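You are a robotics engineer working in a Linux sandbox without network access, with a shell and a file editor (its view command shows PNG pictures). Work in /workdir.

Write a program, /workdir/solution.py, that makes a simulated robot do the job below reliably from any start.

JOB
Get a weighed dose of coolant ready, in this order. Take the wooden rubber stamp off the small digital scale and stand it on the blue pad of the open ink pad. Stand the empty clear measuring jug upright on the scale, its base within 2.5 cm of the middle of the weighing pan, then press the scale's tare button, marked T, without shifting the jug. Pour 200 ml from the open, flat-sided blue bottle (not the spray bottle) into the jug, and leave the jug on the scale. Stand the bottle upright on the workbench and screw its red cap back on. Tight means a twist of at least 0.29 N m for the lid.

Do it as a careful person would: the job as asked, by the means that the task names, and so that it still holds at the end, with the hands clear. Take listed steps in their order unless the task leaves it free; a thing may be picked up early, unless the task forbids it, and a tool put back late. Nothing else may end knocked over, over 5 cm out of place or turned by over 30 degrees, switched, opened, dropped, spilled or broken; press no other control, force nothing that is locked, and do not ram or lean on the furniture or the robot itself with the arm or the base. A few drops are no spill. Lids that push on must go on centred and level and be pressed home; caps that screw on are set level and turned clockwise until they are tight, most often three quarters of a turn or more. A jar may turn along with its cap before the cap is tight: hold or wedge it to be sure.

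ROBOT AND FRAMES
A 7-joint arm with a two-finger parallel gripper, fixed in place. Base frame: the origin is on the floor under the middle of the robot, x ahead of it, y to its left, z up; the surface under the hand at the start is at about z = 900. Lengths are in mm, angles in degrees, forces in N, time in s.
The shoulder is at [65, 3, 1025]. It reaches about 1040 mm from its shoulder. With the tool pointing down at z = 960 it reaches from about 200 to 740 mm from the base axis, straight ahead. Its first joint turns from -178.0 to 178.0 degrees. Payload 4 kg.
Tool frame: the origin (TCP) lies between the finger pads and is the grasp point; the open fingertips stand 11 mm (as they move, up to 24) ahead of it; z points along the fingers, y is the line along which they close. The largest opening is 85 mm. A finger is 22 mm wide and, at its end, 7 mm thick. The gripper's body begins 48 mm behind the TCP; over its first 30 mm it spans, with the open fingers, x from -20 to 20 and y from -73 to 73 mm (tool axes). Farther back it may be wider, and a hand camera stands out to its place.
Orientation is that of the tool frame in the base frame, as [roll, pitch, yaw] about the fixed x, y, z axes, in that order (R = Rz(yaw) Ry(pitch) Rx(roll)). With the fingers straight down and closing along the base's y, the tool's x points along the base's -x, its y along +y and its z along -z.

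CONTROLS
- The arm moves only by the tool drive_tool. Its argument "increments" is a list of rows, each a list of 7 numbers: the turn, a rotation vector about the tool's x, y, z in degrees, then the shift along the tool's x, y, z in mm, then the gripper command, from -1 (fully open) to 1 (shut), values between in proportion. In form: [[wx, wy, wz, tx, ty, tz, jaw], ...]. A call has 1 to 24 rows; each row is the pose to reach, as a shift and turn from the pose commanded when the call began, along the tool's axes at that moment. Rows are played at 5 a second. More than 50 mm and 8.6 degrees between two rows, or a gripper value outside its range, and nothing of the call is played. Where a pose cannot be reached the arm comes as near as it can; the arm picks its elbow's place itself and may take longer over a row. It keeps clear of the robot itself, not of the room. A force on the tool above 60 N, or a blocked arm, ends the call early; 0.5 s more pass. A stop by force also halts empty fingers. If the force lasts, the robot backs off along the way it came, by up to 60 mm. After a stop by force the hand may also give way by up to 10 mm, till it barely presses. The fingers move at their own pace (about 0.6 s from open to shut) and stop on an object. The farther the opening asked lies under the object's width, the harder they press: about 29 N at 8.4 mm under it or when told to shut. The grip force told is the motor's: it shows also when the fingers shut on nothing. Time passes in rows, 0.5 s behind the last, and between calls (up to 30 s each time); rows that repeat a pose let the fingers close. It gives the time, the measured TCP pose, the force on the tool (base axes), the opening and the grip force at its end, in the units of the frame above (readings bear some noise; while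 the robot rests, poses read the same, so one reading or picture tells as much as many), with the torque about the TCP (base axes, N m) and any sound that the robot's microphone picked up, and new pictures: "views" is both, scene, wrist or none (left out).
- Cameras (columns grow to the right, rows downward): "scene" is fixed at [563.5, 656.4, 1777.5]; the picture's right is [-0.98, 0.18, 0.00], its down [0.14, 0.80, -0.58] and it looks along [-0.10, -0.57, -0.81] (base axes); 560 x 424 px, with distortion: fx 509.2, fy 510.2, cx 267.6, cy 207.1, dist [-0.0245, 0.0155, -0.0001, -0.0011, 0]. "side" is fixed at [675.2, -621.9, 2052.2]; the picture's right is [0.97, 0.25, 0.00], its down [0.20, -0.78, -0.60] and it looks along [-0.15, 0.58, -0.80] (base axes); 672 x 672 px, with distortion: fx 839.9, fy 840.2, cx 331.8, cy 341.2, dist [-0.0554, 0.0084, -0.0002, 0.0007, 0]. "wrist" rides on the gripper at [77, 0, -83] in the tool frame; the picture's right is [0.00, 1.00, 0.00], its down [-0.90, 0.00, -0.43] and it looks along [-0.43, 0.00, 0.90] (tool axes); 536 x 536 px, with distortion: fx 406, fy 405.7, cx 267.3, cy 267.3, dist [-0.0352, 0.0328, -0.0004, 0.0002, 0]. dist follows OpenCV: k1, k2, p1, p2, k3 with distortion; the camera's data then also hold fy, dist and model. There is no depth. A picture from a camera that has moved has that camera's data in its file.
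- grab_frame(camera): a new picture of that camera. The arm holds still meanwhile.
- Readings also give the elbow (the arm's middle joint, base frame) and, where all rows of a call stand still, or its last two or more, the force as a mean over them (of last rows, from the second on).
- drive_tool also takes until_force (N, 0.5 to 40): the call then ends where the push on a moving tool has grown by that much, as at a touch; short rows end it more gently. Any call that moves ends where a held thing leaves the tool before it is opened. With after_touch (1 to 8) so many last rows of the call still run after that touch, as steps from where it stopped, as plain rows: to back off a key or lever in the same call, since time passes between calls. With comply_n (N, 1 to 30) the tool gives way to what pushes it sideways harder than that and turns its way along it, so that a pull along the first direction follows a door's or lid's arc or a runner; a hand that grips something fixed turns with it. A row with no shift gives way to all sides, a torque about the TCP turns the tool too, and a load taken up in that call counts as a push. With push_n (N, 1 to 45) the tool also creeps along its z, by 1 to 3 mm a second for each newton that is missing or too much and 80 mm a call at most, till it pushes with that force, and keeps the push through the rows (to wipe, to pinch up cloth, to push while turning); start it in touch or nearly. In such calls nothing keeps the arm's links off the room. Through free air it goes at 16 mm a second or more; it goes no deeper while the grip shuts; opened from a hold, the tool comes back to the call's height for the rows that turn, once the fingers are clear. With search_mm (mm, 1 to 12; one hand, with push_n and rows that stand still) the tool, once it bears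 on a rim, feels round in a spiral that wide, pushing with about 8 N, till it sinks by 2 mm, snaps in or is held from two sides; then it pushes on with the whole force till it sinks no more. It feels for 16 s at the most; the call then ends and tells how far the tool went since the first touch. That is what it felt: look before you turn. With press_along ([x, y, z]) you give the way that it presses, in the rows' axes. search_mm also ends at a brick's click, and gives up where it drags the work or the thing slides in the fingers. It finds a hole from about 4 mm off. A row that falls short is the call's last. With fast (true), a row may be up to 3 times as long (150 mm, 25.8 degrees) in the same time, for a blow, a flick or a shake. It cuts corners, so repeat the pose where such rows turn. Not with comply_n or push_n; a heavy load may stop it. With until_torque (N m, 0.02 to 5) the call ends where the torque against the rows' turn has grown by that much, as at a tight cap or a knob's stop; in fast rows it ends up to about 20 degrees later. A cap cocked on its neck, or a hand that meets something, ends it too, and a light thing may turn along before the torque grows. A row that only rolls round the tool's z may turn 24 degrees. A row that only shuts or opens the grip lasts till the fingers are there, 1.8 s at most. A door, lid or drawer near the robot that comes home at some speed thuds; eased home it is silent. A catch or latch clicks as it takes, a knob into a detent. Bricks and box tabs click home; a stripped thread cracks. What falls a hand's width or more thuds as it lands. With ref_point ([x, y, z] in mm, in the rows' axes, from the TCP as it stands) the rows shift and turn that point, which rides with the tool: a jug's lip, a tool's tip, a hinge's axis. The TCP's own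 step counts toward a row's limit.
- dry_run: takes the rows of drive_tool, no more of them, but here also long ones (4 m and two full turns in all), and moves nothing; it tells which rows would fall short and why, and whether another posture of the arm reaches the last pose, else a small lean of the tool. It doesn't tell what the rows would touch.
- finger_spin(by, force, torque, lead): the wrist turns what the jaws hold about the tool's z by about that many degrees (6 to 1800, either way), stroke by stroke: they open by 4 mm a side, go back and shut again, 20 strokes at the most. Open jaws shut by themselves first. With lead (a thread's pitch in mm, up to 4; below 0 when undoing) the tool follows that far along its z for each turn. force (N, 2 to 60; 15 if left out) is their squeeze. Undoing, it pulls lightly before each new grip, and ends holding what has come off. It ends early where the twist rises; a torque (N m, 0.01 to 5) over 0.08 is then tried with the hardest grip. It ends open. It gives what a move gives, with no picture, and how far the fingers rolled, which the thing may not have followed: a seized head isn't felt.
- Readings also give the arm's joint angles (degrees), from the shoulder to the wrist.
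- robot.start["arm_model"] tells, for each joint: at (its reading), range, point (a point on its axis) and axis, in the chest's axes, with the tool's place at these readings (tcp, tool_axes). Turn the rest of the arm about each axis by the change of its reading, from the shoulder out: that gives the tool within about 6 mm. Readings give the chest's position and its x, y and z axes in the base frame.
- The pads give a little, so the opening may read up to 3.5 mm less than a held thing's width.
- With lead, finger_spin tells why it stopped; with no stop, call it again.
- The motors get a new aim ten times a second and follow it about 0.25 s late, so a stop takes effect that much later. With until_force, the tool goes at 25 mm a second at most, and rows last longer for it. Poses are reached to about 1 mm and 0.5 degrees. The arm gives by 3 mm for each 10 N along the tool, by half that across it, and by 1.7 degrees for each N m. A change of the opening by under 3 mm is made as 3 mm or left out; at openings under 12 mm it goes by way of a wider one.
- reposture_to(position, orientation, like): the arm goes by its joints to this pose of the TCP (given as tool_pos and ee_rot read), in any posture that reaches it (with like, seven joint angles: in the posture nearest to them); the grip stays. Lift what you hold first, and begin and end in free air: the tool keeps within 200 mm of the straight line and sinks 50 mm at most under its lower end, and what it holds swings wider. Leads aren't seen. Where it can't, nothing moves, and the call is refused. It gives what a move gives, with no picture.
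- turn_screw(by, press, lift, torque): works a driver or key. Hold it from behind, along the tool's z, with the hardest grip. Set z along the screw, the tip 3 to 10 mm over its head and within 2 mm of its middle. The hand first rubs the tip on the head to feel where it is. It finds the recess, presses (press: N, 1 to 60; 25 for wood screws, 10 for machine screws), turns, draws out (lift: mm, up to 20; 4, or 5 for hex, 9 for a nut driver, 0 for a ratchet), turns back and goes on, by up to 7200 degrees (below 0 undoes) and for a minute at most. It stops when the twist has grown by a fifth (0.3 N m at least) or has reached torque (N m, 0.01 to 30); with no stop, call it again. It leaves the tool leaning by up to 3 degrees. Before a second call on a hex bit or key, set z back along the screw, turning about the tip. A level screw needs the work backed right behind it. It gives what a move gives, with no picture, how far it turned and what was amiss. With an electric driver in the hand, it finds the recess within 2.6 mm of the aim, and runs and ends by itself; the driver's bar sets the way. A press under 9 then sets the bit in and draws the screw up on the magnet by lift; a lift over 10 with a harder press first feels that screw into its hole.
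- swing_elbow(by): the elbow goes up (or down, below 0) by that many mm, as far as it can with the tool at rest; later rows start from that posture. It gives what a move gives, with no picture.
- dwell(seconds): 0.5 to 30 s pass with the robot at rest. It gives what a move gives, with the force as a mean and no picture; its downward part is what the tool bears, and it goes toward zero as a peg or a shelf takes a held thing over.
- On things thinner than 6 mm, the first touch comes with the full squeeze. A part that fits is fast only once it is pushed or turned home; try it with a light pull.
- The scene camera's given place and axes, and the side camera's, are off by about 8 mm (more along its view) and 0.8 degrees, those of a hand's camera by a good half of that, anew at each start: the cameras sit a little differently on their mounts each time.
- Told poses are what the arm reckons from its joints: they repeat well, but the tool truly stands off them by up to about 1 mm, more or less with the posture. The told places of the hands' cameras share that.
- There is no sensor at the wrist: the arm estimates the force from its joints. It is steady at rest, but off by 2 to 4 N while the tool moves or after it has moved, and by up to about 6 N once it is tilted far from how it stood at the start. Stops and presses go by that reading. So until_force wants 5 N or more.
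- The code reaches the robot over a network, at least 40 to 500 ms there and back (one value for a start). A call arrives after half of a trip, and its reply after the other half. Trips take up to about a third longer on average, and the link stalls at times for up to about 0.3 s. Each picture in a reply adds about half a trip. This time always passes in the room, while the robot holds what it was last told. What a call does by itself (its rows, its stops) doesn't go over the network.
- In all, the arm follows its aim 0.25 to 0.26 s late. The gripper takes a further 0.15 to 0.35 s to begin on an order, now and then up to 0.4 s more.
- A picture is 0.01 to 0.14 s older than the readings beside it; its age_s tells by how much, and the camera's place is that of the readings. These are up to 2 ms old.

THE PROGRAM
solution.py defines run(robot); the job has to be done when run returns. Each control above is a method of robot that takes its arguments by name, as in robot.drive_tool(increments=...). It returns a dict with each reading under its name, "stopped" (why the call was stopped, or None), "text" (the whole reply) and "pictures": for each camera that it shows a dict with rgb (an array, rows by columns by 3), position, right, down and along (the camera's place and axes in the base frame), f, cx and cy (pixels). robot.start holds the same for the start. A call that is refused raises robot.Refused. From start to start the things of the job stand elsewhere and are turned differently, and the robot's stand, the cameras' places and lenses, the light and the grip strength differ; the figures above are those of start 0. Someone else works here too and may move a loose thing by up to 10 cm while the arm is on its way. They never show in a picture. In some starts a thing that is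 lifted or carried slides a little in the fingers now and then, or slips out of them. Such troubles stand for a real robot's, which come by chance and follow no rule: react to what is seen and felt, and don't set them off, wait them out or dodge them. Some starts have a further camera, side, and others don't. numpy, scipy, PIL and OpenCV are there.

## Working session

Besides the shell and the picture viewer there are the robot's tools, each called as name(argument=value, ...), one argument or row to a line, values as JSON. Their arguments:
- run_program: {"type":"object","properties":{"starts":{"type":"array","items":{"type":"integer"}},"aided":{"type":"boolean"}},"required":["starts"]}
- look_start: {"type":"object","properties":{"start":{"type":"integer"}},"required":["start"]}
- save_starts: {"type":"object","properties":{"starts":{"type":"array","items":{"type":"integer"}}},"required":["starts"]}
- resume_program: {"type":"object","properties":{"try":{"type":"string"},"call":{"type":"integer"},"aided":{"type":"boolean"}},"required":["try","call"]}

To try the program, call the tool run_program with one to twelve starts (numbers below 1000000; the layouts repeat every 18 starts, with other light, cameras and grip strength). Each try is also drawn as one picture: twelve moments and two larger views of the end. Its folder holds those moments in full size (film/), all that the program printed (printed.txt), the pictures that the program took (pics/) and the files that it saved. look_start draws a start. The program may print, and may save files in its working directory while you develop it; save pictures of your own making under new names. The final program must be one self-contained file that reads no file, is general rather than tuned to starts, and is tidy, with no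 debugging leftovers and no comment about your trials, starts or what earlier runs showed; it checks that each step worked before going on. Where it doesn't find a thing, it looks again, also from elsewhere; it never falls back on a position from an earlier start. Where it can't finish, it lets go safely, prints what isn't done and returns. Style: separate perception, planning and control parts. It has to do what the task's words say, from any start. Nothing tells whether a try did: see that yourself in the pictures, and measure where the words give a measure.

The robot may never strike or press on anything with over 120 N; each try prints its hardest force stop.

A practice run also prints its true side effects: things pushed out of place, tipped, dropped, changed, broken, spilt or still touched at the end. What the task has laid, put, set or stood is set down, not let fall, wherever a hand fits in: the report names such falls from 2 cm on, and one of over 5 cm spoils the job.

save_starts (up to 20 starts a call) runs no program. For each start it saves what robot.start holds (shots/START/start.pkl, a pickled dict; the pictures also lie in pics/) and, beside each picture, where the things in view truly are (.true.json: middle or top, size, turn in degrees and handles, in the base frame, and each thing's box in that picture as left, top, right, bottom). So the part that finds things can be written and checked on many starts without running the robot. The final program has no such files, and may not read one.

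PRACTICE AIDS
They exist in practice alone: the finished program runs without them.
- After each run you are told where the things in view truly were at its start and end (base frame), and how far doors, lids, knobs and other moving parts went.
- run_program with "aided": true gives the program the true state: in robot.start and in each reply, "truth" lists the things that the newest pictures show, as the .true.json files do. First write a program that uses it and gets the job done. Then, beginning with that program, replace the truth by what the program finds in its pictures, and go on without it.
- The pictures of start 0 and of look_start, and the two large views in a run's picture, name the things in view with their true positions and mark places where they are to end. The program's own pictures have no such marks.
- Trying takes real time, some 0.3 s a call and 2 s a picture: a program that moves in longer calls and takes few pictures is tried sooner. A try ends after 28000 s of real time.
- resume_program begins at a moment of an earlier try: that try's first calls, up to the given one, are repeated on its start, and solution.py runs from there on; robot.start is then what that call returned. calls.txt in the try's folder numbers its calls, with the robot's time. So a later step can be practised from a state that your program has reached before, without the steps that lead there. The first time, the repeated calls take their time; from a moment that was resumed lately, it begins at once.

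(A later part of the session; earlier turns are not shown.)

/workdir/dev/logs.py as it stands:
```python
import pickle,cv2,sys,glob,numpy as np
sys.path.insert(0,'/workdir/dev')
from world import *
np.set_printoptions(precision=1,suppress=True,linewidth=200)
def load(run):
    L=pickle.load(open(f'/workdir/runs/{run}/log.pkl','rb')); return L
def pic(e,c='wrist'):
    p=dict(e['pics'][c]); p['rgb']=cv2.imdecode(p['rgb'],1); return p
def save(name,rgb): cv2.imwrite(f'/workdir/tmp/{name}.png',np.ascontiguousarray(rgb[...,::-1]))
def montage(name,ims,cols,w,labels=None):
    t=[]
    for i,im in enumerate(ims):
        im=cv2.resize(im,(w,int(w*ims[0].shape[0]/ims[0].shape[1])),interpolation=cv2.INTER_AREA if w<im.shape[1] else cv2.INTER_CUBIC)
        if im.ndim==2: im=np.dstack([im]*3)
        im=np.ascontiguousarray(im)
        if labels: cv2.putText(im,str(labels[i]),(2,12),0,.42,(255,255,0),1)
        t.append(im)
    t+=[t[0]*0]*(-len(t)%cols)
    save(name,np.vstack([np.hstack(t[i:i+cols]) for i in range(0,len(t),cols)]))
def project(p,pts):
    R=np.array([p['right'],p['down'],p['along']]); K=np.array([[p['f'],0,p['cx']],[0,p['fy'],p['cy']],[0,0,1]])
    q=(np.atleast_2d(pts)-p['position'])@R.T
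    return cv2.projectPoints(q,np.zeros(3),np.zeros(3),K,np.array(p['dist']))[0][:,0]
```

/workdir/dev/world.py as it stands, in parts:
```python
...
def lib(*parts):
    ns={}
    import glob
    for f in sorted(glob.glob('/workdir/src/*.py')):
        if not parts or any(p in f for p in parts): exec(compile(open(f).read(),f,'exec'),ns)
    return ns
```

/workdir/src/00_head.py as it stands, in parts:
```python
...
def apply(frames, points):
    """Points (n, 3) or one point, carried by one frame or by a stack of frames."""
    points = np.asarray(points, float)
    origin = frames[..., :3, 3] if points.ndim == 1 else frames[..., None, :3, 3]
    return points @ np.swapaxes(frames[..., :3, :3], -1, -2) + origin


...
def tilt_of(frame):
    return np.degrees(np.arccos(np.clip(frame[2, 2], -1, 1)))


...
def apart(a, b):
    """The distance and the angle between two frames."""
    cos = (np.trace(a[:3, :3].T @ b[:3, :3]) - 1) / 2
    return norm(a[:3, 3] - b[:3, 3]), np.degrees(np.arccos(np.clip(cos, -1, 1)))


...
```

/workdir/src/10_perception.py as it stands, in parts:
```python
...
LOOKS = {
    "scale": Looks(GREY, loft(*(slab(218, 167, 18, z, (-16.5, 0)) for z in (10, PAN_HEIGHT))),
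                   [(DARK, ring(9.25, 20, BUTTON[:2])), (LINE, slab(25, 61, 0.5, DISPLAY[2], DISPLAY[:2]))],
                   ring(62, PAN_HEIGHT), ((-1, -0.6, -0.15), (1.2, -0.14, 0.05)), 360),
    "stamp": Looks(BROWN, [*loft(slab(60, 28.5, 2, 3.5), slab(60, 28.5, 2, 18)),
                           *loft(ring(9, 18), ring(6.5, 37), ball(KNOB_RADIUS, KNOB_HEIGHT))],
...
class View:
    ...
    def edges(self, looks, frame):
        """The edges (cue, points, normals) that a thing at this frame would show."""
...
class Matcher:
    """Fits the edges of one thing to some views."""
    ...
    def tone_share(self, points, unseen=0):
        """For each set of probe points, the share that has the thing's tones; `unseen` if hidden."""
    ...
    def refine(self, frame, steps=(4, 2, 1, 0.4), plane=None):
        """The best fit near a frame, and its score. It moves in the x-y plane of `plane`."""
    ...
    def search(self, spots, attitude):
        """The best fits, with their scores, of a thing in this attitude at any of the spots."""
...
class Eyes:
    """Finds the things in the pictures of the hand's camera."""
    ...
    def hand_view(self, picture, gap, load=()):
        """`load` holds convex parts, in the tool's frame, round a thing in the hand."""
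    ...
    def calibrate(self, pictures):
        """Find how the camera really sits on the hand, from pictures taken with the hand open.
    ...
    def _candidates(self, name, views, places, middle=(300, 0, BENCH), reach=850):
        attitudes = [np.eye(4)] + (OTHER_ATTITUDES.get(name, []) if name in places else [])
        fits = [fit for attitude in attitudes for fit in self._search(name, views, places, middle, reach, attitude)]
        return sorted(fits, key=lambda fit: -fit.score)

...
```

```bash
cd /workdir; for s in 50 53 61; do echo == $s; grep -B3 -E "^## confirm.*\{'[a-z]+'(, '[a-z]+')*\}$" runs/028_start$s/trace.txt | cut -c1-170; done; echo == 54; grep -E "tighten|recover" runs/028_start54/trace.txt | grep -B4 -A2 -m2 "recover" | cut -c1-230; cat tmp/t50.py
```

```text
== 50
40 move_jug/transfer/take/come_up/travel/follow/repose 106.8 repost p[571.4, -239.5, 1162.6] F[-0.4, -2.7, -1.0] Mz0.11 gap 42.2/0.1 q[-25, 25, 0, 55, 0, 85, 15]  miss 0
41 move_jug/transfer/take/come_up/travel/follow/repose 108.2 repost p[586.8, -172.8, 1143.3] F[-0.3, -1.2, 0.2] Mz-0.06 gap 42.2/0.1 q[-18, 24, 0, 59, 0, 84, 19]  miss 0
42 move_jug/transfer/take/come_up/confirm/look       picture wrist
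## confirm {'jug': 0.9, 'stamp': 1.5} {'stamp'}
--
65 tare/come_up/travel/follow/repose 151.5 repost p[256.5, -484.9, 1158.2] F[-0.5, 0.0, 1.1] Mz0.07 gap 0.0/23.9 q[-74, 22, 0, 60, -9, 88, 6]  miss 0
66 tare/come_up/travel/follow/repose 153.7 repost p[220.9, -514.7, 1107.4] F[0.1, -2.0, 0.8] Mz0.12 gap 0.0/23.6 q[-77, 27, 3, 61, -12, 87, -17]  miss 3
67 tare/come_up/confirm/look       picture wrist
## confirm {'scale': 1.7, 'jug': 1.7, 'stamp': 1.8} {'stamp'}
== 53
33 move_stamp/transfer/advance/move/drive 93.4 drive_ p[777.4, 30.1, 1047.2] F[-2.8, -1.0, -3.1] Mz-0.23 gap 31.2/25.5 q[-19, 39, -4, 79, -70, 48, 102] 
34 move_stamp/transfer/advance/move/drive 95.6 drive_ p[826.4, 191.1, 1047.8] F[-3.3, -0.8, -3.3] Mz-0.44 gap 31.2/25.4 q[-7, 60, -6, 37, -56, 72, 88] 
35 move_stamp/transfer/confirm/look       picture wrist
## confirm {'pad': 3.2} {'pad'}
--
245 tighten_cap/go_back/grip/hold_still 467.1 drive_ p[471.7, 60.3, 1150.0] F[-1.6, -0.6, -1.6] Mz-0.02 gap 85.2/0.1 q[-11, 16, -28, 71, 8, 94, 134] 
246 tighten_cap/go_back/rise_to/move/drive 468.2 drive_ p[472.3, 61.1, 1180.4] F[1.2, -0.1, 0.3] Mz-0.16 gap 85.2/0.0 q[-10, 16, -28, 64, 8, 100, 133] 
247 tighten_cap/confirm/look       picture wrist
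## confirm {'stamp': 1.5, 'cap': 2.7} {'stamp'}
== 61
83 pour/restand/transfer/release/grip/hold_still 189.2 drive_ p[340.8, 354.9, 1125.1] F[-1.0, 1.1, 1.0] Mz0.03 gap 65.5/0.0 q[41, 16, -4, 74, -10, 87, 76] 
84 pour/restand/transfer/withdraw/move/drive 190.8 drive_ p[348.7, 340.6, 1203.4] F[-0.4, -0.3, 1.1] Mz-0.09 gap 65.5/0.1 q[39, 17, -4, 58, -10, 102, 75] 
85 pour/restand/transfer/confirm/look       picture wrist
## confirm {'bottle': 2.7, 'stamp': 0.7} {'stamp'}
--
164 pour/go_back/move/drive 321.6 drive_ p[367.2, 330.6, 1114.9] F[-1.3, -1.8, -2.3] Mz-0.17 gap 85.2/0.1 q[-13, 51, -49, 81, -39, 90, 114] 
165 pour/go_back/move/drive 323.6 drive_ p[386.5, 308.4, 1190.3] F[-0.4, -3.4, -0.6] Mz-0.16 gap 85.2/0.1 q[-9, 37, -47, 64, -31, 100, 98] 
166 pour/confirm/look       picture wrist
## confirm {'bottle': 19.3} {'bottle'}
== 54
41 recover/go_back/move/drive 104.7 drive_ p[686.8, 251.7, 1136.0] F[1.0, 0.2, -0.4] Mz-0.15 gap 42.5/0.1 q[25, 35, 2, 46, 6, 76, -26] 
212 tighten_cap/travel/follow/repose 360.6 repost p[459.9, 174.4, 1206.0] F[0.4, 0.7, 1.8] Mz-0.05 gap 85.1/0.1 q[24, 16, 1, 57, 0, 103, -27]  miss 0
213 tighten_cap/travel/follow/repose 366.7 repost p[457.9, 174.5, 1205.7] F[0.0, 0.8, 2.2] Mz0.07 gap 85.1/0.0 q[13, 17, -17, 58, 6, 103, 77]  miss 2
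import sys; sys.path.insert(0,'/workdir/dev')
from logs import *
from scipy.spatial.transform import Rotation
def show(run,name,lo,hi,L=None):
    L=L or load(run)
    for i in range(lo,min(hi,len(L))):
        e=L[i]; r=e['rep']; t=e['T'][name]; R=Rotation.from_euler('xyz',r['ee_rot'],degrees=True).as_matrix()
        if e['pics']: print(i,'  pic',*e['pics'],'c',t['centre'],'tilt',t.get('tilt'),'yaw',t.get('yaw'),'in tool',((np.array(t['centre'])-r['tool_pos'])@R).round())
        if e['name']!='grab_frame': print(i,e['where'].replace('/drive','')[-30:],r['clock'],np.round(r['tool_pos']),'lean',round(np.degrees(np.arccos(-R[2,2]))),'F',np.round(r['wrist_force']),'gap',r['finger_gap'],round(r['finger_force']),(r.get('stopped') or '')[10:50])
if __name__=='__main__':
  for s in sys.argv[1:]:
    L=load('021_start'+s); print('==',s)
    i=[i for i,e in enumerate(L) if 'left the tool' in (e['rep'].get('stopped') or '') and 'jug' not in e['where'] and i>100][0]
    show(0,'coolant bottle',i-4,i+8,L)
```

```bash
cd /workdir && cat dev/world.py | head -30; cat > tmp/t70.py <<'E'
import sys; sys.path.insert(0,'/workdir/dev')
from logs import *
ns=lib(); globals().update({k:v for k,v in ns.items() if k not in('start','truth')})
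def eyes_for(L):
    E=Eyes(); E.calibrate([pic(e) for e in L if e['where'].startswith('survey') and 'wrist' in e['pics']][:9]); return E
def draw(im,view,name,frame,col):
    for cue,pts,_ in view.edges(LOOKS[name],frame):
        for p in view.project(pts): cv2.circle(im,tuple(np.int32(p*2)),1,col,-1)
if __name__=='__main__':
  ims=[]
  for s,items in ((50,[(42,'stamp'),(67,'stamp')]),(53,[(35,'pad'),(247,'stamp')]),(61,[(85,'stamp')])):
    L=load(f'028_start{s}'); E=eyes_for(L)
    for i,n in items:
        e=L[i]; P=e['places']; v=E.hand_view(pic(e),e['rep']['finger_gap'])
        im=cv2.resize(pic(e)['rgb'],None,None,2,2)
        M=Matcher(LOOKS[n],[v]); f,sc=M.refine(P[n]); print(s,i,n,'fit',round(sc,2),apart(f,P[n]),'tones',M.tone_share(apply(f,LOOKS[n].probes)[None],unseen=1))
        draw(im,v,n,P[n],(0,255,0))
        C=E._candidates(n,[v],P,P[n][:3,3],115)
        for c in C[:3]: print('    ',round(c.score,2),c.good,np.round(apart(c.frame,P[n])),round(tilt_of(c.frame)))
        if C: draw(im,v,n,C[0].frame,(255,0,255))
        ims.append(im)
  montage('m',ims,3,500)
E
python tmp/t70.py; grep -E "^(26[0-9]|27[0-9]) " runs/028_start54/trace.txt | cut -c1-200
```

```text
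"""true places for a start, as the program's frames"""
import sys; sys.path.insert(0,'/workdir/dev')
import numpy as np
def places_from(T,ns):
    standing,shift,apply=ns['standing'],ns['shift'],ns['apply']
    P={}
    def foot(t): return [t['centre'][0],t['centre'][1],t['foot_top_z'][0]]
    if 'bench scale pan' in T: t=T['bench scale pan']; P['scale']=standing([*t['top'][:2],900],t['yaw']+90)
    elif 'bench scale' in T: t=T['bench scale']; P['scale']=standing(foot(t),t['yaw']+90)@shift(18)
    if 'rubber stamp' in T: t=T['rubber stamp']; P['stamp']=standing(foot(t),t['yaw'])
    if 'ink' in T: t=T['ink']; P['pad']=standing([*t['top'][:2],900],t['yaw'])
    if 'measuring jug' in T: t=T['measuring jug']; P['jug']=standing(foot(t),t['yaw'])@shift(-14)
    if 'coolant bottle' in T: t=T['coolant bottle']; P['bottle']=standing(foot(t),t['yaw'])
    if 'lid' in T: t=T['lid']; P['cap']=standing(foot(t),0)
    if 'folder bending handle' in T:
        t=T['folder bending handle']; a=t['axis']; P['folder']=standing([*t['handles'][0][:2],900],np.degrees(np.arctan2(a[1],a[0]))-90)
    return P
def full(T,ns):
    P=places_from(T,ns); S=P['scale']; shift=ns['shift']
    P.setdefault('cap',S@shift(-84,340)); P.setdefault('folder',S@shift(-138,490)); P['spray']=S@shift(390,-154); P.setdefault('stamp',S@shift(0,0,18))
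    return P
def lib(*parts):
    ns={}
    import glob
    for f in sorted(glob.glob('/workdir/src/*.py')):
        if not parts or any(p in f for p in parts): exec(compile(open(f).read(),f,'exec'),ns)
    return ns
50 42 stamp fit 0.0 (np.float64(20.930360723121783), np.float64(31.821070838458766)) tones [1.]
     0.47 True [ 55. 113.] 108
     0.46 False [ 56. 157.] 108
     0.44 False [ 66. 170.] 89
50 67 stamp fit 0.0 (np.float64(20.930360723121783), np.float64(31.82107083845875)) tones [1.]
     0.48 True [ 44. 126.] 89
     0.48 True [ 51. 179.] 108
     0.24 False [62. 84.] 0
53 35 pad fit 0.04 (np.float64(3.8418745424597125), np.float64(3.029398695440095)) tones [0.3]
     0.27 False [40.  2.] 0
     0.15 False [ 46. 160.] 0
53 247 stamp fit 0.22 (np.float64(14.051334456200241), np.float64(30.961041896878776)) tones [1.]
     0.56 True [ 75. 116.] 108
     0.46 False [ 70. 129.] 89
     0.18 False [53.  2.] 0
61 85 stamp fit 0.0 (np.float64(20.930360723121773), np.float64(31.82107083845875)) tones [1.]
     0.55 True [ 55. 112.] 89
     0.53 True [ 70. 159.] 108
     0.2 False [55.  5.] 0
260 tighten_cap/move/drive 439.1 drive_ p[452.6, 175.4, 1167.6] F[-0.8, 1.7, 0.9] Mz0.26 gap 18.4/0.2 q[5, 19, -30, 64, 10, 100, 157] 
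261 tighten_cap/feel/drive 442.1 drive_ p[453.0, 175.8, 1150.8] F[0.8, 1.5, 2.3] Mz0.29 gap 18.4/0.0 q[4, 19, -31, 67, 10, 96, 157] ["stopped in row 12: the force on the tool changed by as much as was
262 tighten_cap/twist/hold_still 444.0 drive_ p[452.5, 176.0, 1150.3] F[-1.8, -1.8, 44.5] Mz0.26 gap 16.0/13.5 q[4, 18, -31, 68, 10, 95, 157] 
263 tighten_cap/twist/roll 448.6 drive_ p[450.5, 175.9, 1149.2] F[-4.6, -3.2, 46.6] Mz0.34 gap 21.2/7.1 q[10, 17, -22, 69, 6, 94, 110] 
264 tighten_cap/twist/hold_still 450.4 drive_ p[453.1, 175.6, 1150.8] F[-0.1, -2.2, 7.3] Mz0.07 gap 18.4/1.3 q[10, 18, -22, 67, 7, 96, 109] 
265 tighten_cap       picture wrist
266 tighten_cap/go_back/grip/hold_still 453.0 drive_ p[453.3, 175.5, 1150.8] F[2.3, -0.1, 1.2] Mz0.07 gap 85.1/0.0 q[10, 18, -22, 67, 6, 96, 110] 
267 tighten_cap/go_back/rise_to/move/drive 454.0 drive_ p[452.4, 176.2, 1178.4] F[0.5, -0.5, -0.5] Mz-0.04 gap 85.1/0.1 q[10, 18, -22, 61, 7, 102, 109] 
268 tighten_cap/confirm/look       picture wrist
269 tighten_cap/grip/hold_still 456.1 drive_ p[452.5, 176.2, 1178.1] F[0.6, -0.7, -0.4] Mz-0.05 gap 18.0/0.1 q[10, 18, -22, 61, 7, 102, 109] 
270 tighten_cap/move/drive 457.1 drive_ p[448.9, 181.8, 1166.4] F[0.9, -0.4, 1.8] Mz0.14 gap 18.0/0.0 q[11, 18, -22, 64, 7, 99, 108] 
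271 tighten_cap/feel/drive 460.0 drive_ p[449.1, 181.2, 1150.7] F[2.0, 0.8, 3.0] Mz0.16 gap 18.0/0.2 q[10, 17, -22, 68, 7, 96, 109] ["stopped in row 12: the force on the tool changed by as much as was
272 tighten_cap/twist/hold_still 462.0 drive_ p[449.0, 181.1, 1150.0] F[-2.5, 0.5, 37.6] Mz0.14 gap 18.7/3.7 q[10, 17, -22, 69, 7, 94, 109] 
273 tighten_cap/twist/roll 463.0 drive_ p[449.3, 181.5, 1151.0] F[-0.9, -1.5, 4.7] Mz0.15 gap 16.7/0.2 q[10, 16, -22, 69, 6, 94, 106] ['stopped in row 3: the torque grew by the amount asked; the comma
274 tighten_cap/twist/hold_still 464.2 drive_ p[449.2, 181.3, 1151.3] F[-0.6, 0.2, 2.7] Mz0.12 gap 16.7/0.1 q[10, 16, -22, 69, 6, 94, 106] 
275 tighten_cap       picture wrist
276 tighten_cap/go_back/grip/hold_still 466.1 drive_ p[449.1, 181.2, 1151.4] F[-0.6, 0.1, 2.6] Mz0.12 gap 85.1/0.1 q[10, 16, -22, 69, 6, 94, 106] 
277 tighten_cap/go_back/rise_to/move/drive 467.1 drive_ p[448.8, 181.4, 1178.9] F[1.5, -1.0, 0.8] Mz-0.08 gap 85.1/0.1 q[11, 17, -22, 64, 7, 99, 106] 
278 tighten_cap/confirm/look       picture wrist
279 tighten_cap/grip/hold_still 469.0 drive_ p[448.9, 181.3, 1178.6] F[1.4, -1.0, 1.1] Mz-0.08 gap 18.0/0.0 q[11, 17, -22, 64, 7, 99, 106] 
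```

View /workdir/tmp/m.png

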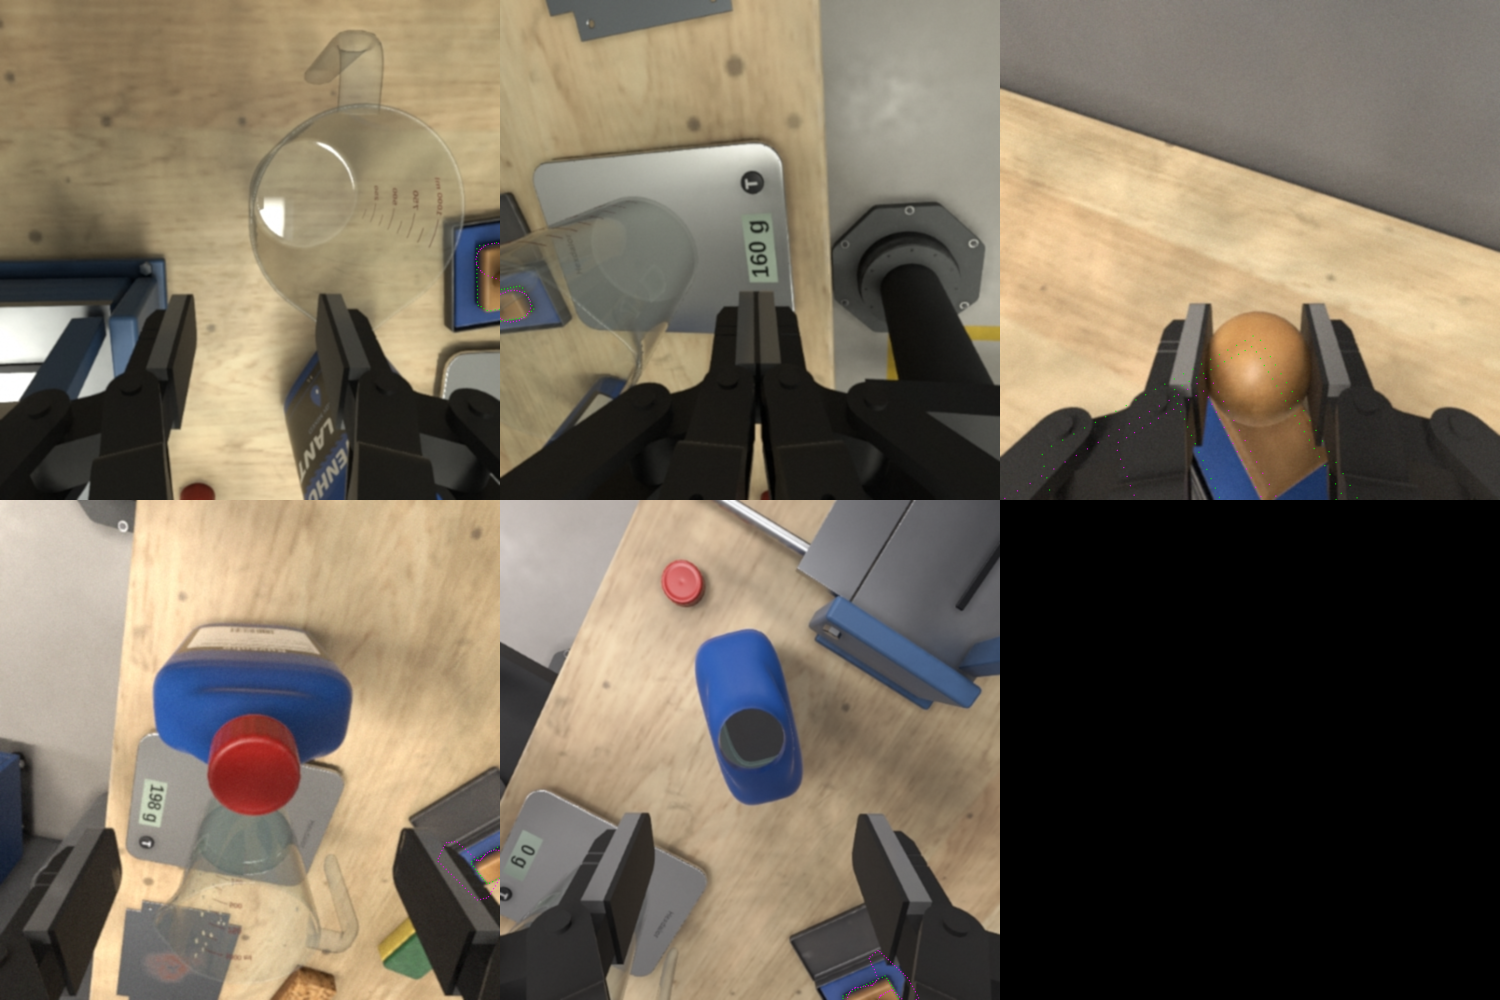

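```bash
cd /workdir && grep -n "recover" runs/028_start54/trace.txt | cut -c1-60; python - <<'E'
import sys; sys.path.insert(0,'/workdir/dev')
from logs import *
L=load('028_start54')
for i,e in enumerate(L):
    if i>205 and e['name']!='grab_frame' and ('twist/roll' in e['where'] or 'feel' in e['where'] or 'recover' in e['where'] or 'travel' in e['where'] and i<330 or 'recover' in L[min(i+1,len(L)-1)]['where']):
        r=e['rep']; print(i,e['where'][-28:],r['tool_pos'],r['ee_rot'],np.round(r['wrist_force']),r['finger_gap'],'cap',e['T']['lid']['centre'],'seen',e['places']['cap'][:2,3], e['T']['coolant bottle']['yaw'])
E
```

```text
49:41 recover/go_back/move/drive 104.7 drive_ p[686.8, 251.7
206 put_cap_on/twist/roll [459.6, 173.2, 1133.1] [-179.8, 0.2, -86.0] [ 2. -1. 14.] 39.6 cap [460.0, 173.0, 1116.0] seen [458.1 173.7] 112.0
212 ten_cap/travel/follow/repose [459.9, 174.4, 1206.0] [-178.8, -2.4, -4.1] [0. 1. 2.] 85.1 cap [460.0, 173.0, 1116.0] seen [458.5 172.3] 112.0
213 ten_cap/travel/follow/repose [457.9, 174.5, 1205.7] [177.1, -0.4, 105.1] [0. 1. 2.] 85.1 cap [460.0, 173.0, 1116.0] seen [458.5 172.3] 112.0
214 ten_cap/travel/follow/repose [451.8, 171.2, 1180.8] [179.9, 0.0, -171.7] [1. 0. 0.] 85.1 cap [460.0, 173.0, 1116.0] seen [458.5 172.3] 112.0
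218 tighten_cap/feel/drive [458.1, 173.3, 1150.9] [179.9, 0.0, -171.7] [-1.  0.  1.] 18.4 cap [460.0, 173.0, 1116.0] seen [457.5 173.7] 112.0
220 tighten_cap/twist/roll [456.9, 170.1, 1150.0] [179.7, 0.9, 139.0] [-2. -7. 44.] 19.6 cap [456.0, 175.0, 1116.0] seen [457.5 173.7] 104.0
228 tighten_cap/feel/drive [454.2, 175.2, 1150.8] [180.0, -0.3, 138.6] [-0. -1.  2.] 18.0 cap [456.0, 175.0, 1116.0] seen [453.9 175.7] 103.0
230 tighten_cap/twist/roll [454.4, 176.3, 1150.8] [179.2, 0.5, 134.7] [ 1. -1.  5.] 17.3 cap [456.0, 175.0, 1116.0] seen [453.9 175.7] 103.0
238 tighten_cap/feel/drive [453.8, 175.0, 1150.8] [179.9, 0.1, 134.5] [-1.  0.  3.] 18.0 cap [456.0, 175.0, 1116.0] seen [453.9 175.7] 103.0
240 tighten_cap/twist/roll [453.4, 176.1, 1150.8] [178.9, 0.8, 130.3] [ 0. -1.  3.] 17.3 cap [455.0, 176.0, 1116.0] seen [453.9 175.7] 101.0
248 tighten_cap/feel/drive [454.0, 176.2, 1150.8] [-179.9, -0.1, 130.2] [-1.  0.  3.] 18.0 cap [455.0, 175.0, 1116.0] seen [453.3 176.3] 101.0
250 tighten_cap/twist/roll [455.4, 177.6, 1116.3] [178.4, 0.0, 106.4] [ 1. -1.  8.] 88.0 cap [454.0, 176.0, 1116.0] seen [453.3 176.3] 97.0
255 ten_cap/travel/follow/repose [457.1, 179.7, 1203.4] [175.8, 1.4, 130.2] [-0. -0. -1.] 85.1 cap [455.0, 176.0, 1116.0] seen [453.3 176.3] 97.0
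256 ten_cap/travel/follow/repose [453.2, 178.7, 1207.3] [177.4, 3.1, 162.8] [3. 1. 2.] 85.1 cap [455.0, 176.0, 1116.0] seen [453.3 176.3] 97.0
257 ten_cap/travel/follow/repose [446.8, 175.1, 1180.4] [180.0, 0.1, -170.6] [-1. -1.  2.] 85.1 cap [455.0, 176.0, 1116.0] seen [453.3 176.3] 97.0
261 tighten_cap/feel/drive [453.0, 175.8, 1150.8] [180.0, 0.1, -170.7] [1. 2. 2.] 18.4 cap [455.0, 176.0, 1116.0] seen [452.9 175.9] 97.0
263 tighten_cap/twist/roll [450.5, 175.9, 1149.2] [179.2, 0.7, 139.8] [-5. -3. 47.] 21.2 cap [451.0, 181.0, 1115.0] seen [452.9 175.9] 84.0
271 tighten_cap/feel/drive [449.1, 181.2, 1150.7] [179.7, 0.3, 139.2] [2. 1. 3.] 18.0 cap [451.0, 181.0, 1116.0] seen [448.9 181.5] 83.0
273 tighten_cap/twist/roll [449.3, 181.5, 1151.0] [178.6, 0.9, 136.7] [-1. -2.  5.] 16.7 cap [450.0, 181.0, 1116.0] seen [448.9 181.5] 82.0
281 tighten_cap/feel/drive [449.0, 181.8, 1150.8] [179.9, 0.1, 136.4] [-1. -0. -0.] 18.0 cap [451.0, 181.0, 1116.0] seen [448.9 182.1] 82.0
283 tighten_cap/twist/roll [448.6, 182.3, 1122.3] [179.7, 0.0, 86.7] [1. 1. 6.] 84.8 cap [450.0, 183.0, 1116.0] seen [448.9 182.1] 77.0
291 tighten_cap/feel/drive [449.7, 184.7, 1150.5] [-180.0, -0.1, 86.6] [-1. -0.  2.] 18.4 cap [451.0, 183.0, 1116.0] seen [449.5 184.7] 77.0
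293 tighten_cap/twist/roll [452.8, 186.5, 1116.2] [178.0, -1.1, 66.4] [-3. -1.  8.] 88.0 cap [453.0, 184.0, 1116.0] seen [449.5 184.7] 68.0
298 ten_cap/travel/follow/repose [454.4, 189.0, 1197.8] [175.2, -0.6, 102.4] [ 2.  1. -1.] 85.1 cap [453.0, 184.0, 1116.0] seen [449.5 184.7] 68.0
299 ten_cap/travel/follow/repose [450.0, 188.0, 1204.0] [176.8, 2.5, 152.2] [ 0. -0. -0.] 85.1 cap [453.0, 184.0, 1116.0] seen [449.5 184.7] 68.0
300 ten_cap/travel/follow/repose [443.1, 183.6, 1180.5] [180.0, 0.0, -169.8] [ 1. -1.  1.] 85.1 cap [453.0, 184.0, 1116.0] seen [449.5 184.7] 68.0
304 tighten_cap/feel/drive [451.2, 184.9, 1150.8] [180.0, 0.0, -169.8] [-1. -2.  2.] 18.0 cap [453.0, 185.0, 1116.0] seen [451.5 184.7] 68.0
306 tighten_cap/twist/roll [451.1, 186.1, 1151.0] [-179.9, 1.1, -171.8] [-0.  0.  5.] 17.3 cap [453.0, 185.0, 1116.0] seen [451.5 184.7] 68.0
314 tighten_cap/feel/drive [450.9, 184.7, 1150.9] [179.9, 0.0, -172.0] [ 2. -0.  2.] 18.4 cap [453.0, 185.0, 1116.0] seen [451.1 184.7] 68.0
316 tighten_cap/twist/roll [451.7, 184.8, 1151.0] [179.7, 1.3, 174.2] [ 2. -1.  2.] 15.7 cap [453.0, 185.0, 1116.0] seen [451.1 184.7] 67.0
324 tighten_cap/feel/drive [450.6, 184.9, 1150.7] [179.9, 0.0, 174.2] [-1.  0.  2.] 18.0 cap [453.0, 184.0, 1116.0] seen [451.1 185.1] 67.0
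326 tighten_cap/twist/roll [451.9, 182.6, 1150.8] [179.4, 1.0, 145.2] [1. 1. 4.] 17.3 cap [451.0, 185.0, 1116.0] seen [451.1 185.1] 64.0
```

```bash
cd /workdir && grep -n "arm.grip(1" tmp/src_0700/40_job.py; cat > tmp/t71.py <<'E'
import sys,glob,re
for b in sys.argv[1:]:
  for f in sorted(glob.glob(f'/workdir/runs/{b}_*/trace.txt')):
    T=[l for l in open(f) if ' picture ' not in l and l[0]!='#']
    sq=next((re.search(r'gap [\d.]+/([\d.]+)',l)[1] for l in T if 'put_cap_on/take/grip' in l),None)
    out=[]
    for i,l in enumerate(T):
        if 'tighten_cap/twist/roll' in l:
            g=[float(re.search(r'gap ([\d.]+)',x)[1]) for x in T[i-2:i+1]]
            q=[int(re.search(r'(-?\d+)\] ',x.split(' q')[1])[1]) for x in T[i-1:i+1]]
            out.append(f"{g[1]:.0f}>{g[2]:.0f}{'+' if 'torque' in l else '-'}{q[0]-q[1]}"); g0=g[0]
    if out: print(f.split('/')[-2],sq,'gap',round(g0),' '.join(out))
E
python tmp/t71.py 019 020 022 028 | sort -k4,4n -k2,2n
```

```text
364:            self.arm.grip(14)
022_start45 21.8 gap 14 15>14+4 15>14+2 15>14+12
022_start37 24.0 gap 14 16>14+3 16>14+2 16>14+5
022_start39 31.2 gap 14 14>14+6 15>14+4 14>14+5
022_start20 41.9 gap 14 15>14+4 0>17-50 11>17-51 0>17-50 14>14+1 10>18-50 0>16-50 14>14+7 15>14+1 19>17-49 15>14+1 14>14+2 15>14+2 7>13+5 15>14+2
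022_start43 42.4 gap 14 15>14+2 15>14+1 0>13+34
028_start54 20.6 gap 18 18>20-47 19>17+4 19>17+4 18>88+23 16>21-47 19>17+3 19>85-48 18>88+20 19>17+2 21>16+13 19>17+27
028_start53 26.1 gap 18 20>18+6 20>18+12 20>18+4 20>18+20 20>18+2 20>18+2
028_start59 26.9 gap 18 19>18+5 19>18+6 19>18+1
028_start55 28.8 gap 18 20>18+13 20>18+1 20>18+2
028_start50 29.7 gap 18 14>15+5 12>16+5 19>21-47 19>18+1 19>18+2 19>18+4
028_start52 30.0 gap 18 20>18+5 19>18+1 20>18+1
028_start57 30.5 gap 18 14>16+10 17>16+6 19>18+6
028_start58 32.9 gap 18 19>18+4 19>18+1 19>18+3
028_start61 33.9 gap 18 19>18+2 19>18+2 19>18+2
028_start56 41.3 gap 18 12>18+8 19>18+2 18>15+1
028_start49 41.9 gap 18 19>18+2 19>18+2 18>19-46 19>17+2 19>18+8 19>18+2
028_start60 43.7 gap 18 10>16+2 19>18+1 18>18+2
020_start27 22.6 gap 21 22>20+5 23>20+2 20>13+2
020_start31 23.7 gap 21 23>20+10 22>20+5 22>20+5
020_start29 24.6 gap 21 22>24-46 24>24-47 23>20+2 23>21+2 22>20+18
020_start46 26.3 gap 21 22>21+9 23>20+3 23>20+1
020_start26 26.4 gap 21 28>84-47 23>20+1 17>19+2 17>18+6
020_start33 33.8 gap 21 22>21+4 22>21+1 22>20+1
020_start24 36.0 gap 21 22>21+2 22>21+2 22>21+14
020_start23 39.0 gap 21 23>22+5 22>21+1 22>21+2
020_start34 42.7 gap 21 17>18+8 23>20+17 14>11+3
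020_start22 43.2 gap 21 22>21+6 23>21+6 22>21+7
020_start25 44.8 gap 21 35>17+13 24>20+21 22>21+6
019_start14 20.5 gap 22 25>22+9 25>22+1
019_start18 20.5 gap 22 25>22+11 25>22+2
019_start15 20.8 gap 22 24>21+10 24>21+1 24>22+1
019_start13 21.0 gap 22 21>12+12 23>13+9
019_start9 22.0 gap 22 24>26-46 24>22+6 25>22+7
019_start21 24.5 gap 22 24>25-46 24>26-46 25>25-47 24>25-46 24>22+44 24>22+3
019_start11 29.3 gap 22 23>22+3 23>22+1
019_start2 29.5 gap 22 24>22+3 24>22+3
019_start19 33.2 gap 22 16>20+2 17>12+5
019_start12 38.6 gap 22 23>22+5 23>22+1
019_start8 43.0 gap 22 23>23-47 24>24-47 23>22+10 24>24-48 14>24-47 35>22+22
```

```bash
cd /workdir && grep -E "^(249|25[0-5]|28[2-7]|29[2-8]) " runs/028_start54/trace.txt | cut -c1-190; python - <<'E'
import sys; sys.path.insert(0,'/workdir/dev')
from logs import *
L=load('028_start54')
montage('m',[pic(L[i])['rgb'] for i in (242,252,285)],3,400,[242,252,285])
E
```

```text
249 tighten_cap/twist/hold_still 422.4 drive_ p[453.6, 175.9, 1149.9] F[1.4, -2.1, 39.3] Mz0.2 gap 18.0/6.6 q[9, 17, -23, 68, 7, 95, 100] 
250 tighten_cap/twist/roll 425.2 drive_ p[455.4, 177.6, 1116.3] F[1.2, -0.9, 7.7] Mz-0.07 gap 88.0/0.0 q[11, 16, -19, 75, 6, 88, 77] ['stopped in row 7: the torque grew by the amount asked; 
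251 tighten_cap/twist/hold_still 426.4 drive_ p[455.4, 177.9, 1119.2] F[1.9, -0.5, 4.7] Mz-0.1 gap 87.7/0.0 q[11, 16, -19, 75, 6, 88, 77] 
252 tighten_cap       picture wrist
253 tighten_cap/go_back/grip/hold_still 428.4 drive_ p[455.6, 178.7, 1126.2] F[1.6, 2.5, 13.5] Mz-0.1 gap 82.4/0.0 q[11, 16, -19, 73, 6, 89, 77] 
254 tighten_cap/go_back/rise_to/move/drive 429.6 drive_ p[455.6, 177.8, 1169.9] F[0.1, -0.1, 0.6] Mz-0.1 gap 85.1/0.1 q[12, 17, -19, 64, 6, 98, 77] 
255 tighten_cap/travel/follow/repose 431.6 repost p[457.1, 179.7, 1203.4] F[-0.2, -0.5, -1.0] Mz-0.06 gap 85.1/0.0 q[11, 16, -20, 60, 6, 101, 101]  miss 0
282 tighten_cap/twist/hold_still 474.9 drive_ p[448.4, 181.5, 1150.3] F[-2.3, -2.9, 40.7] Mz0.18 gap 18.7/3.7 q[10, 17, -22, 69, 7, 94, 106] 
283 tighten_cap/twist/roll 480.1 drive_ p[448.6, 182.3, 1122.3] F[0.7, 0.6, 6.1] Mz0.18 gap 84.8/1.2 q[15, 16, -14, 74, 4, 90, 58] 
284 tighten_cap/twist/hold_still 481.3 drive_ p[449.3, 182.3, 1125.8] F[0.8, -1.0, 4.0] Mz-0.03 gap 84.1/0.7 q[15, 17, -14, 73, 4, 91, 58] 
285 tighten_cap       picture wrist
286 tighten_cap/go_back/grip/hold_still 484.3 drive_ p[449.9, 182.1, 1132.2] F[-0.4, -0.3, 9.7] Mz-0.1 gap 85.1/0.1 q[15, 16, -14, 72, 4, 91, 58] 
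287 tighten_cap/go_back/rise_to/move/drive 485.5 drive_ p[449.7, 181.6, 1170.6] F[1.4, 1.3, 0.5] Mz-0.1 gap 85.1/0.1 q[16, 17, -14, 64, 4, 99, 58] 
292 tighten_cap/twist/hold_still 493.3 drive_ p[449.1, 184.5, 1150.3] F[-2.2, -1.1, 39.4] Mz0.07 gap 18.4/2.6 q[16, 16, -14, 69, 4, 94, 58] 
293 tighten_cap/twist/roll 495.8 drive_ p[452.8, 186.5, 1116.2] F[-2.7, -1.0, 8.4] Mz-0.03 gap 88.0/0.1 q[18, 16, -11, 76, 4, 87, 38] ['stopped in row 6: the torque grew by the amount asked;
294 tighten_cap/twist/hold_still 497.0 drive_ p[453.7, 186.0, 1119.8] F[1.5, 0.9, 7.4] Mz-0.05 gap 87.7/0.1 q[18, 16, -11, 75, 4, 88, 38] 
295 tighten_cap       picture wrist
296 tighten_cap/go_back/grip/hold_still 499.0 drive_ p[454.2, 185.6, 1127.2] F[1.8, 0.4, 14.2] Mz-0.05 gap 82.8/0.0 q[18, 16, -11, 74, 3, 89, 38] 
297 tighten_cap/go_back/rise_to/move/drive 500.2 drive_ p[453.5, 186.4, 1160.4] F[-1.2, 0.7, 0.4] Mz-0.11 gap 85.1/0.1 q[18, 16, -11, 67, 4, 95, 38] 
298 tighten_cap/travel/follow/repose 502.8 repost p[454.4, 189.0, 1197.8] F[1.5, 0.9, -0.8] Mz-0.1 gap 85.1/0.0 q[15, 16, -17, 61, 5, 99, 73]  miss 2
```

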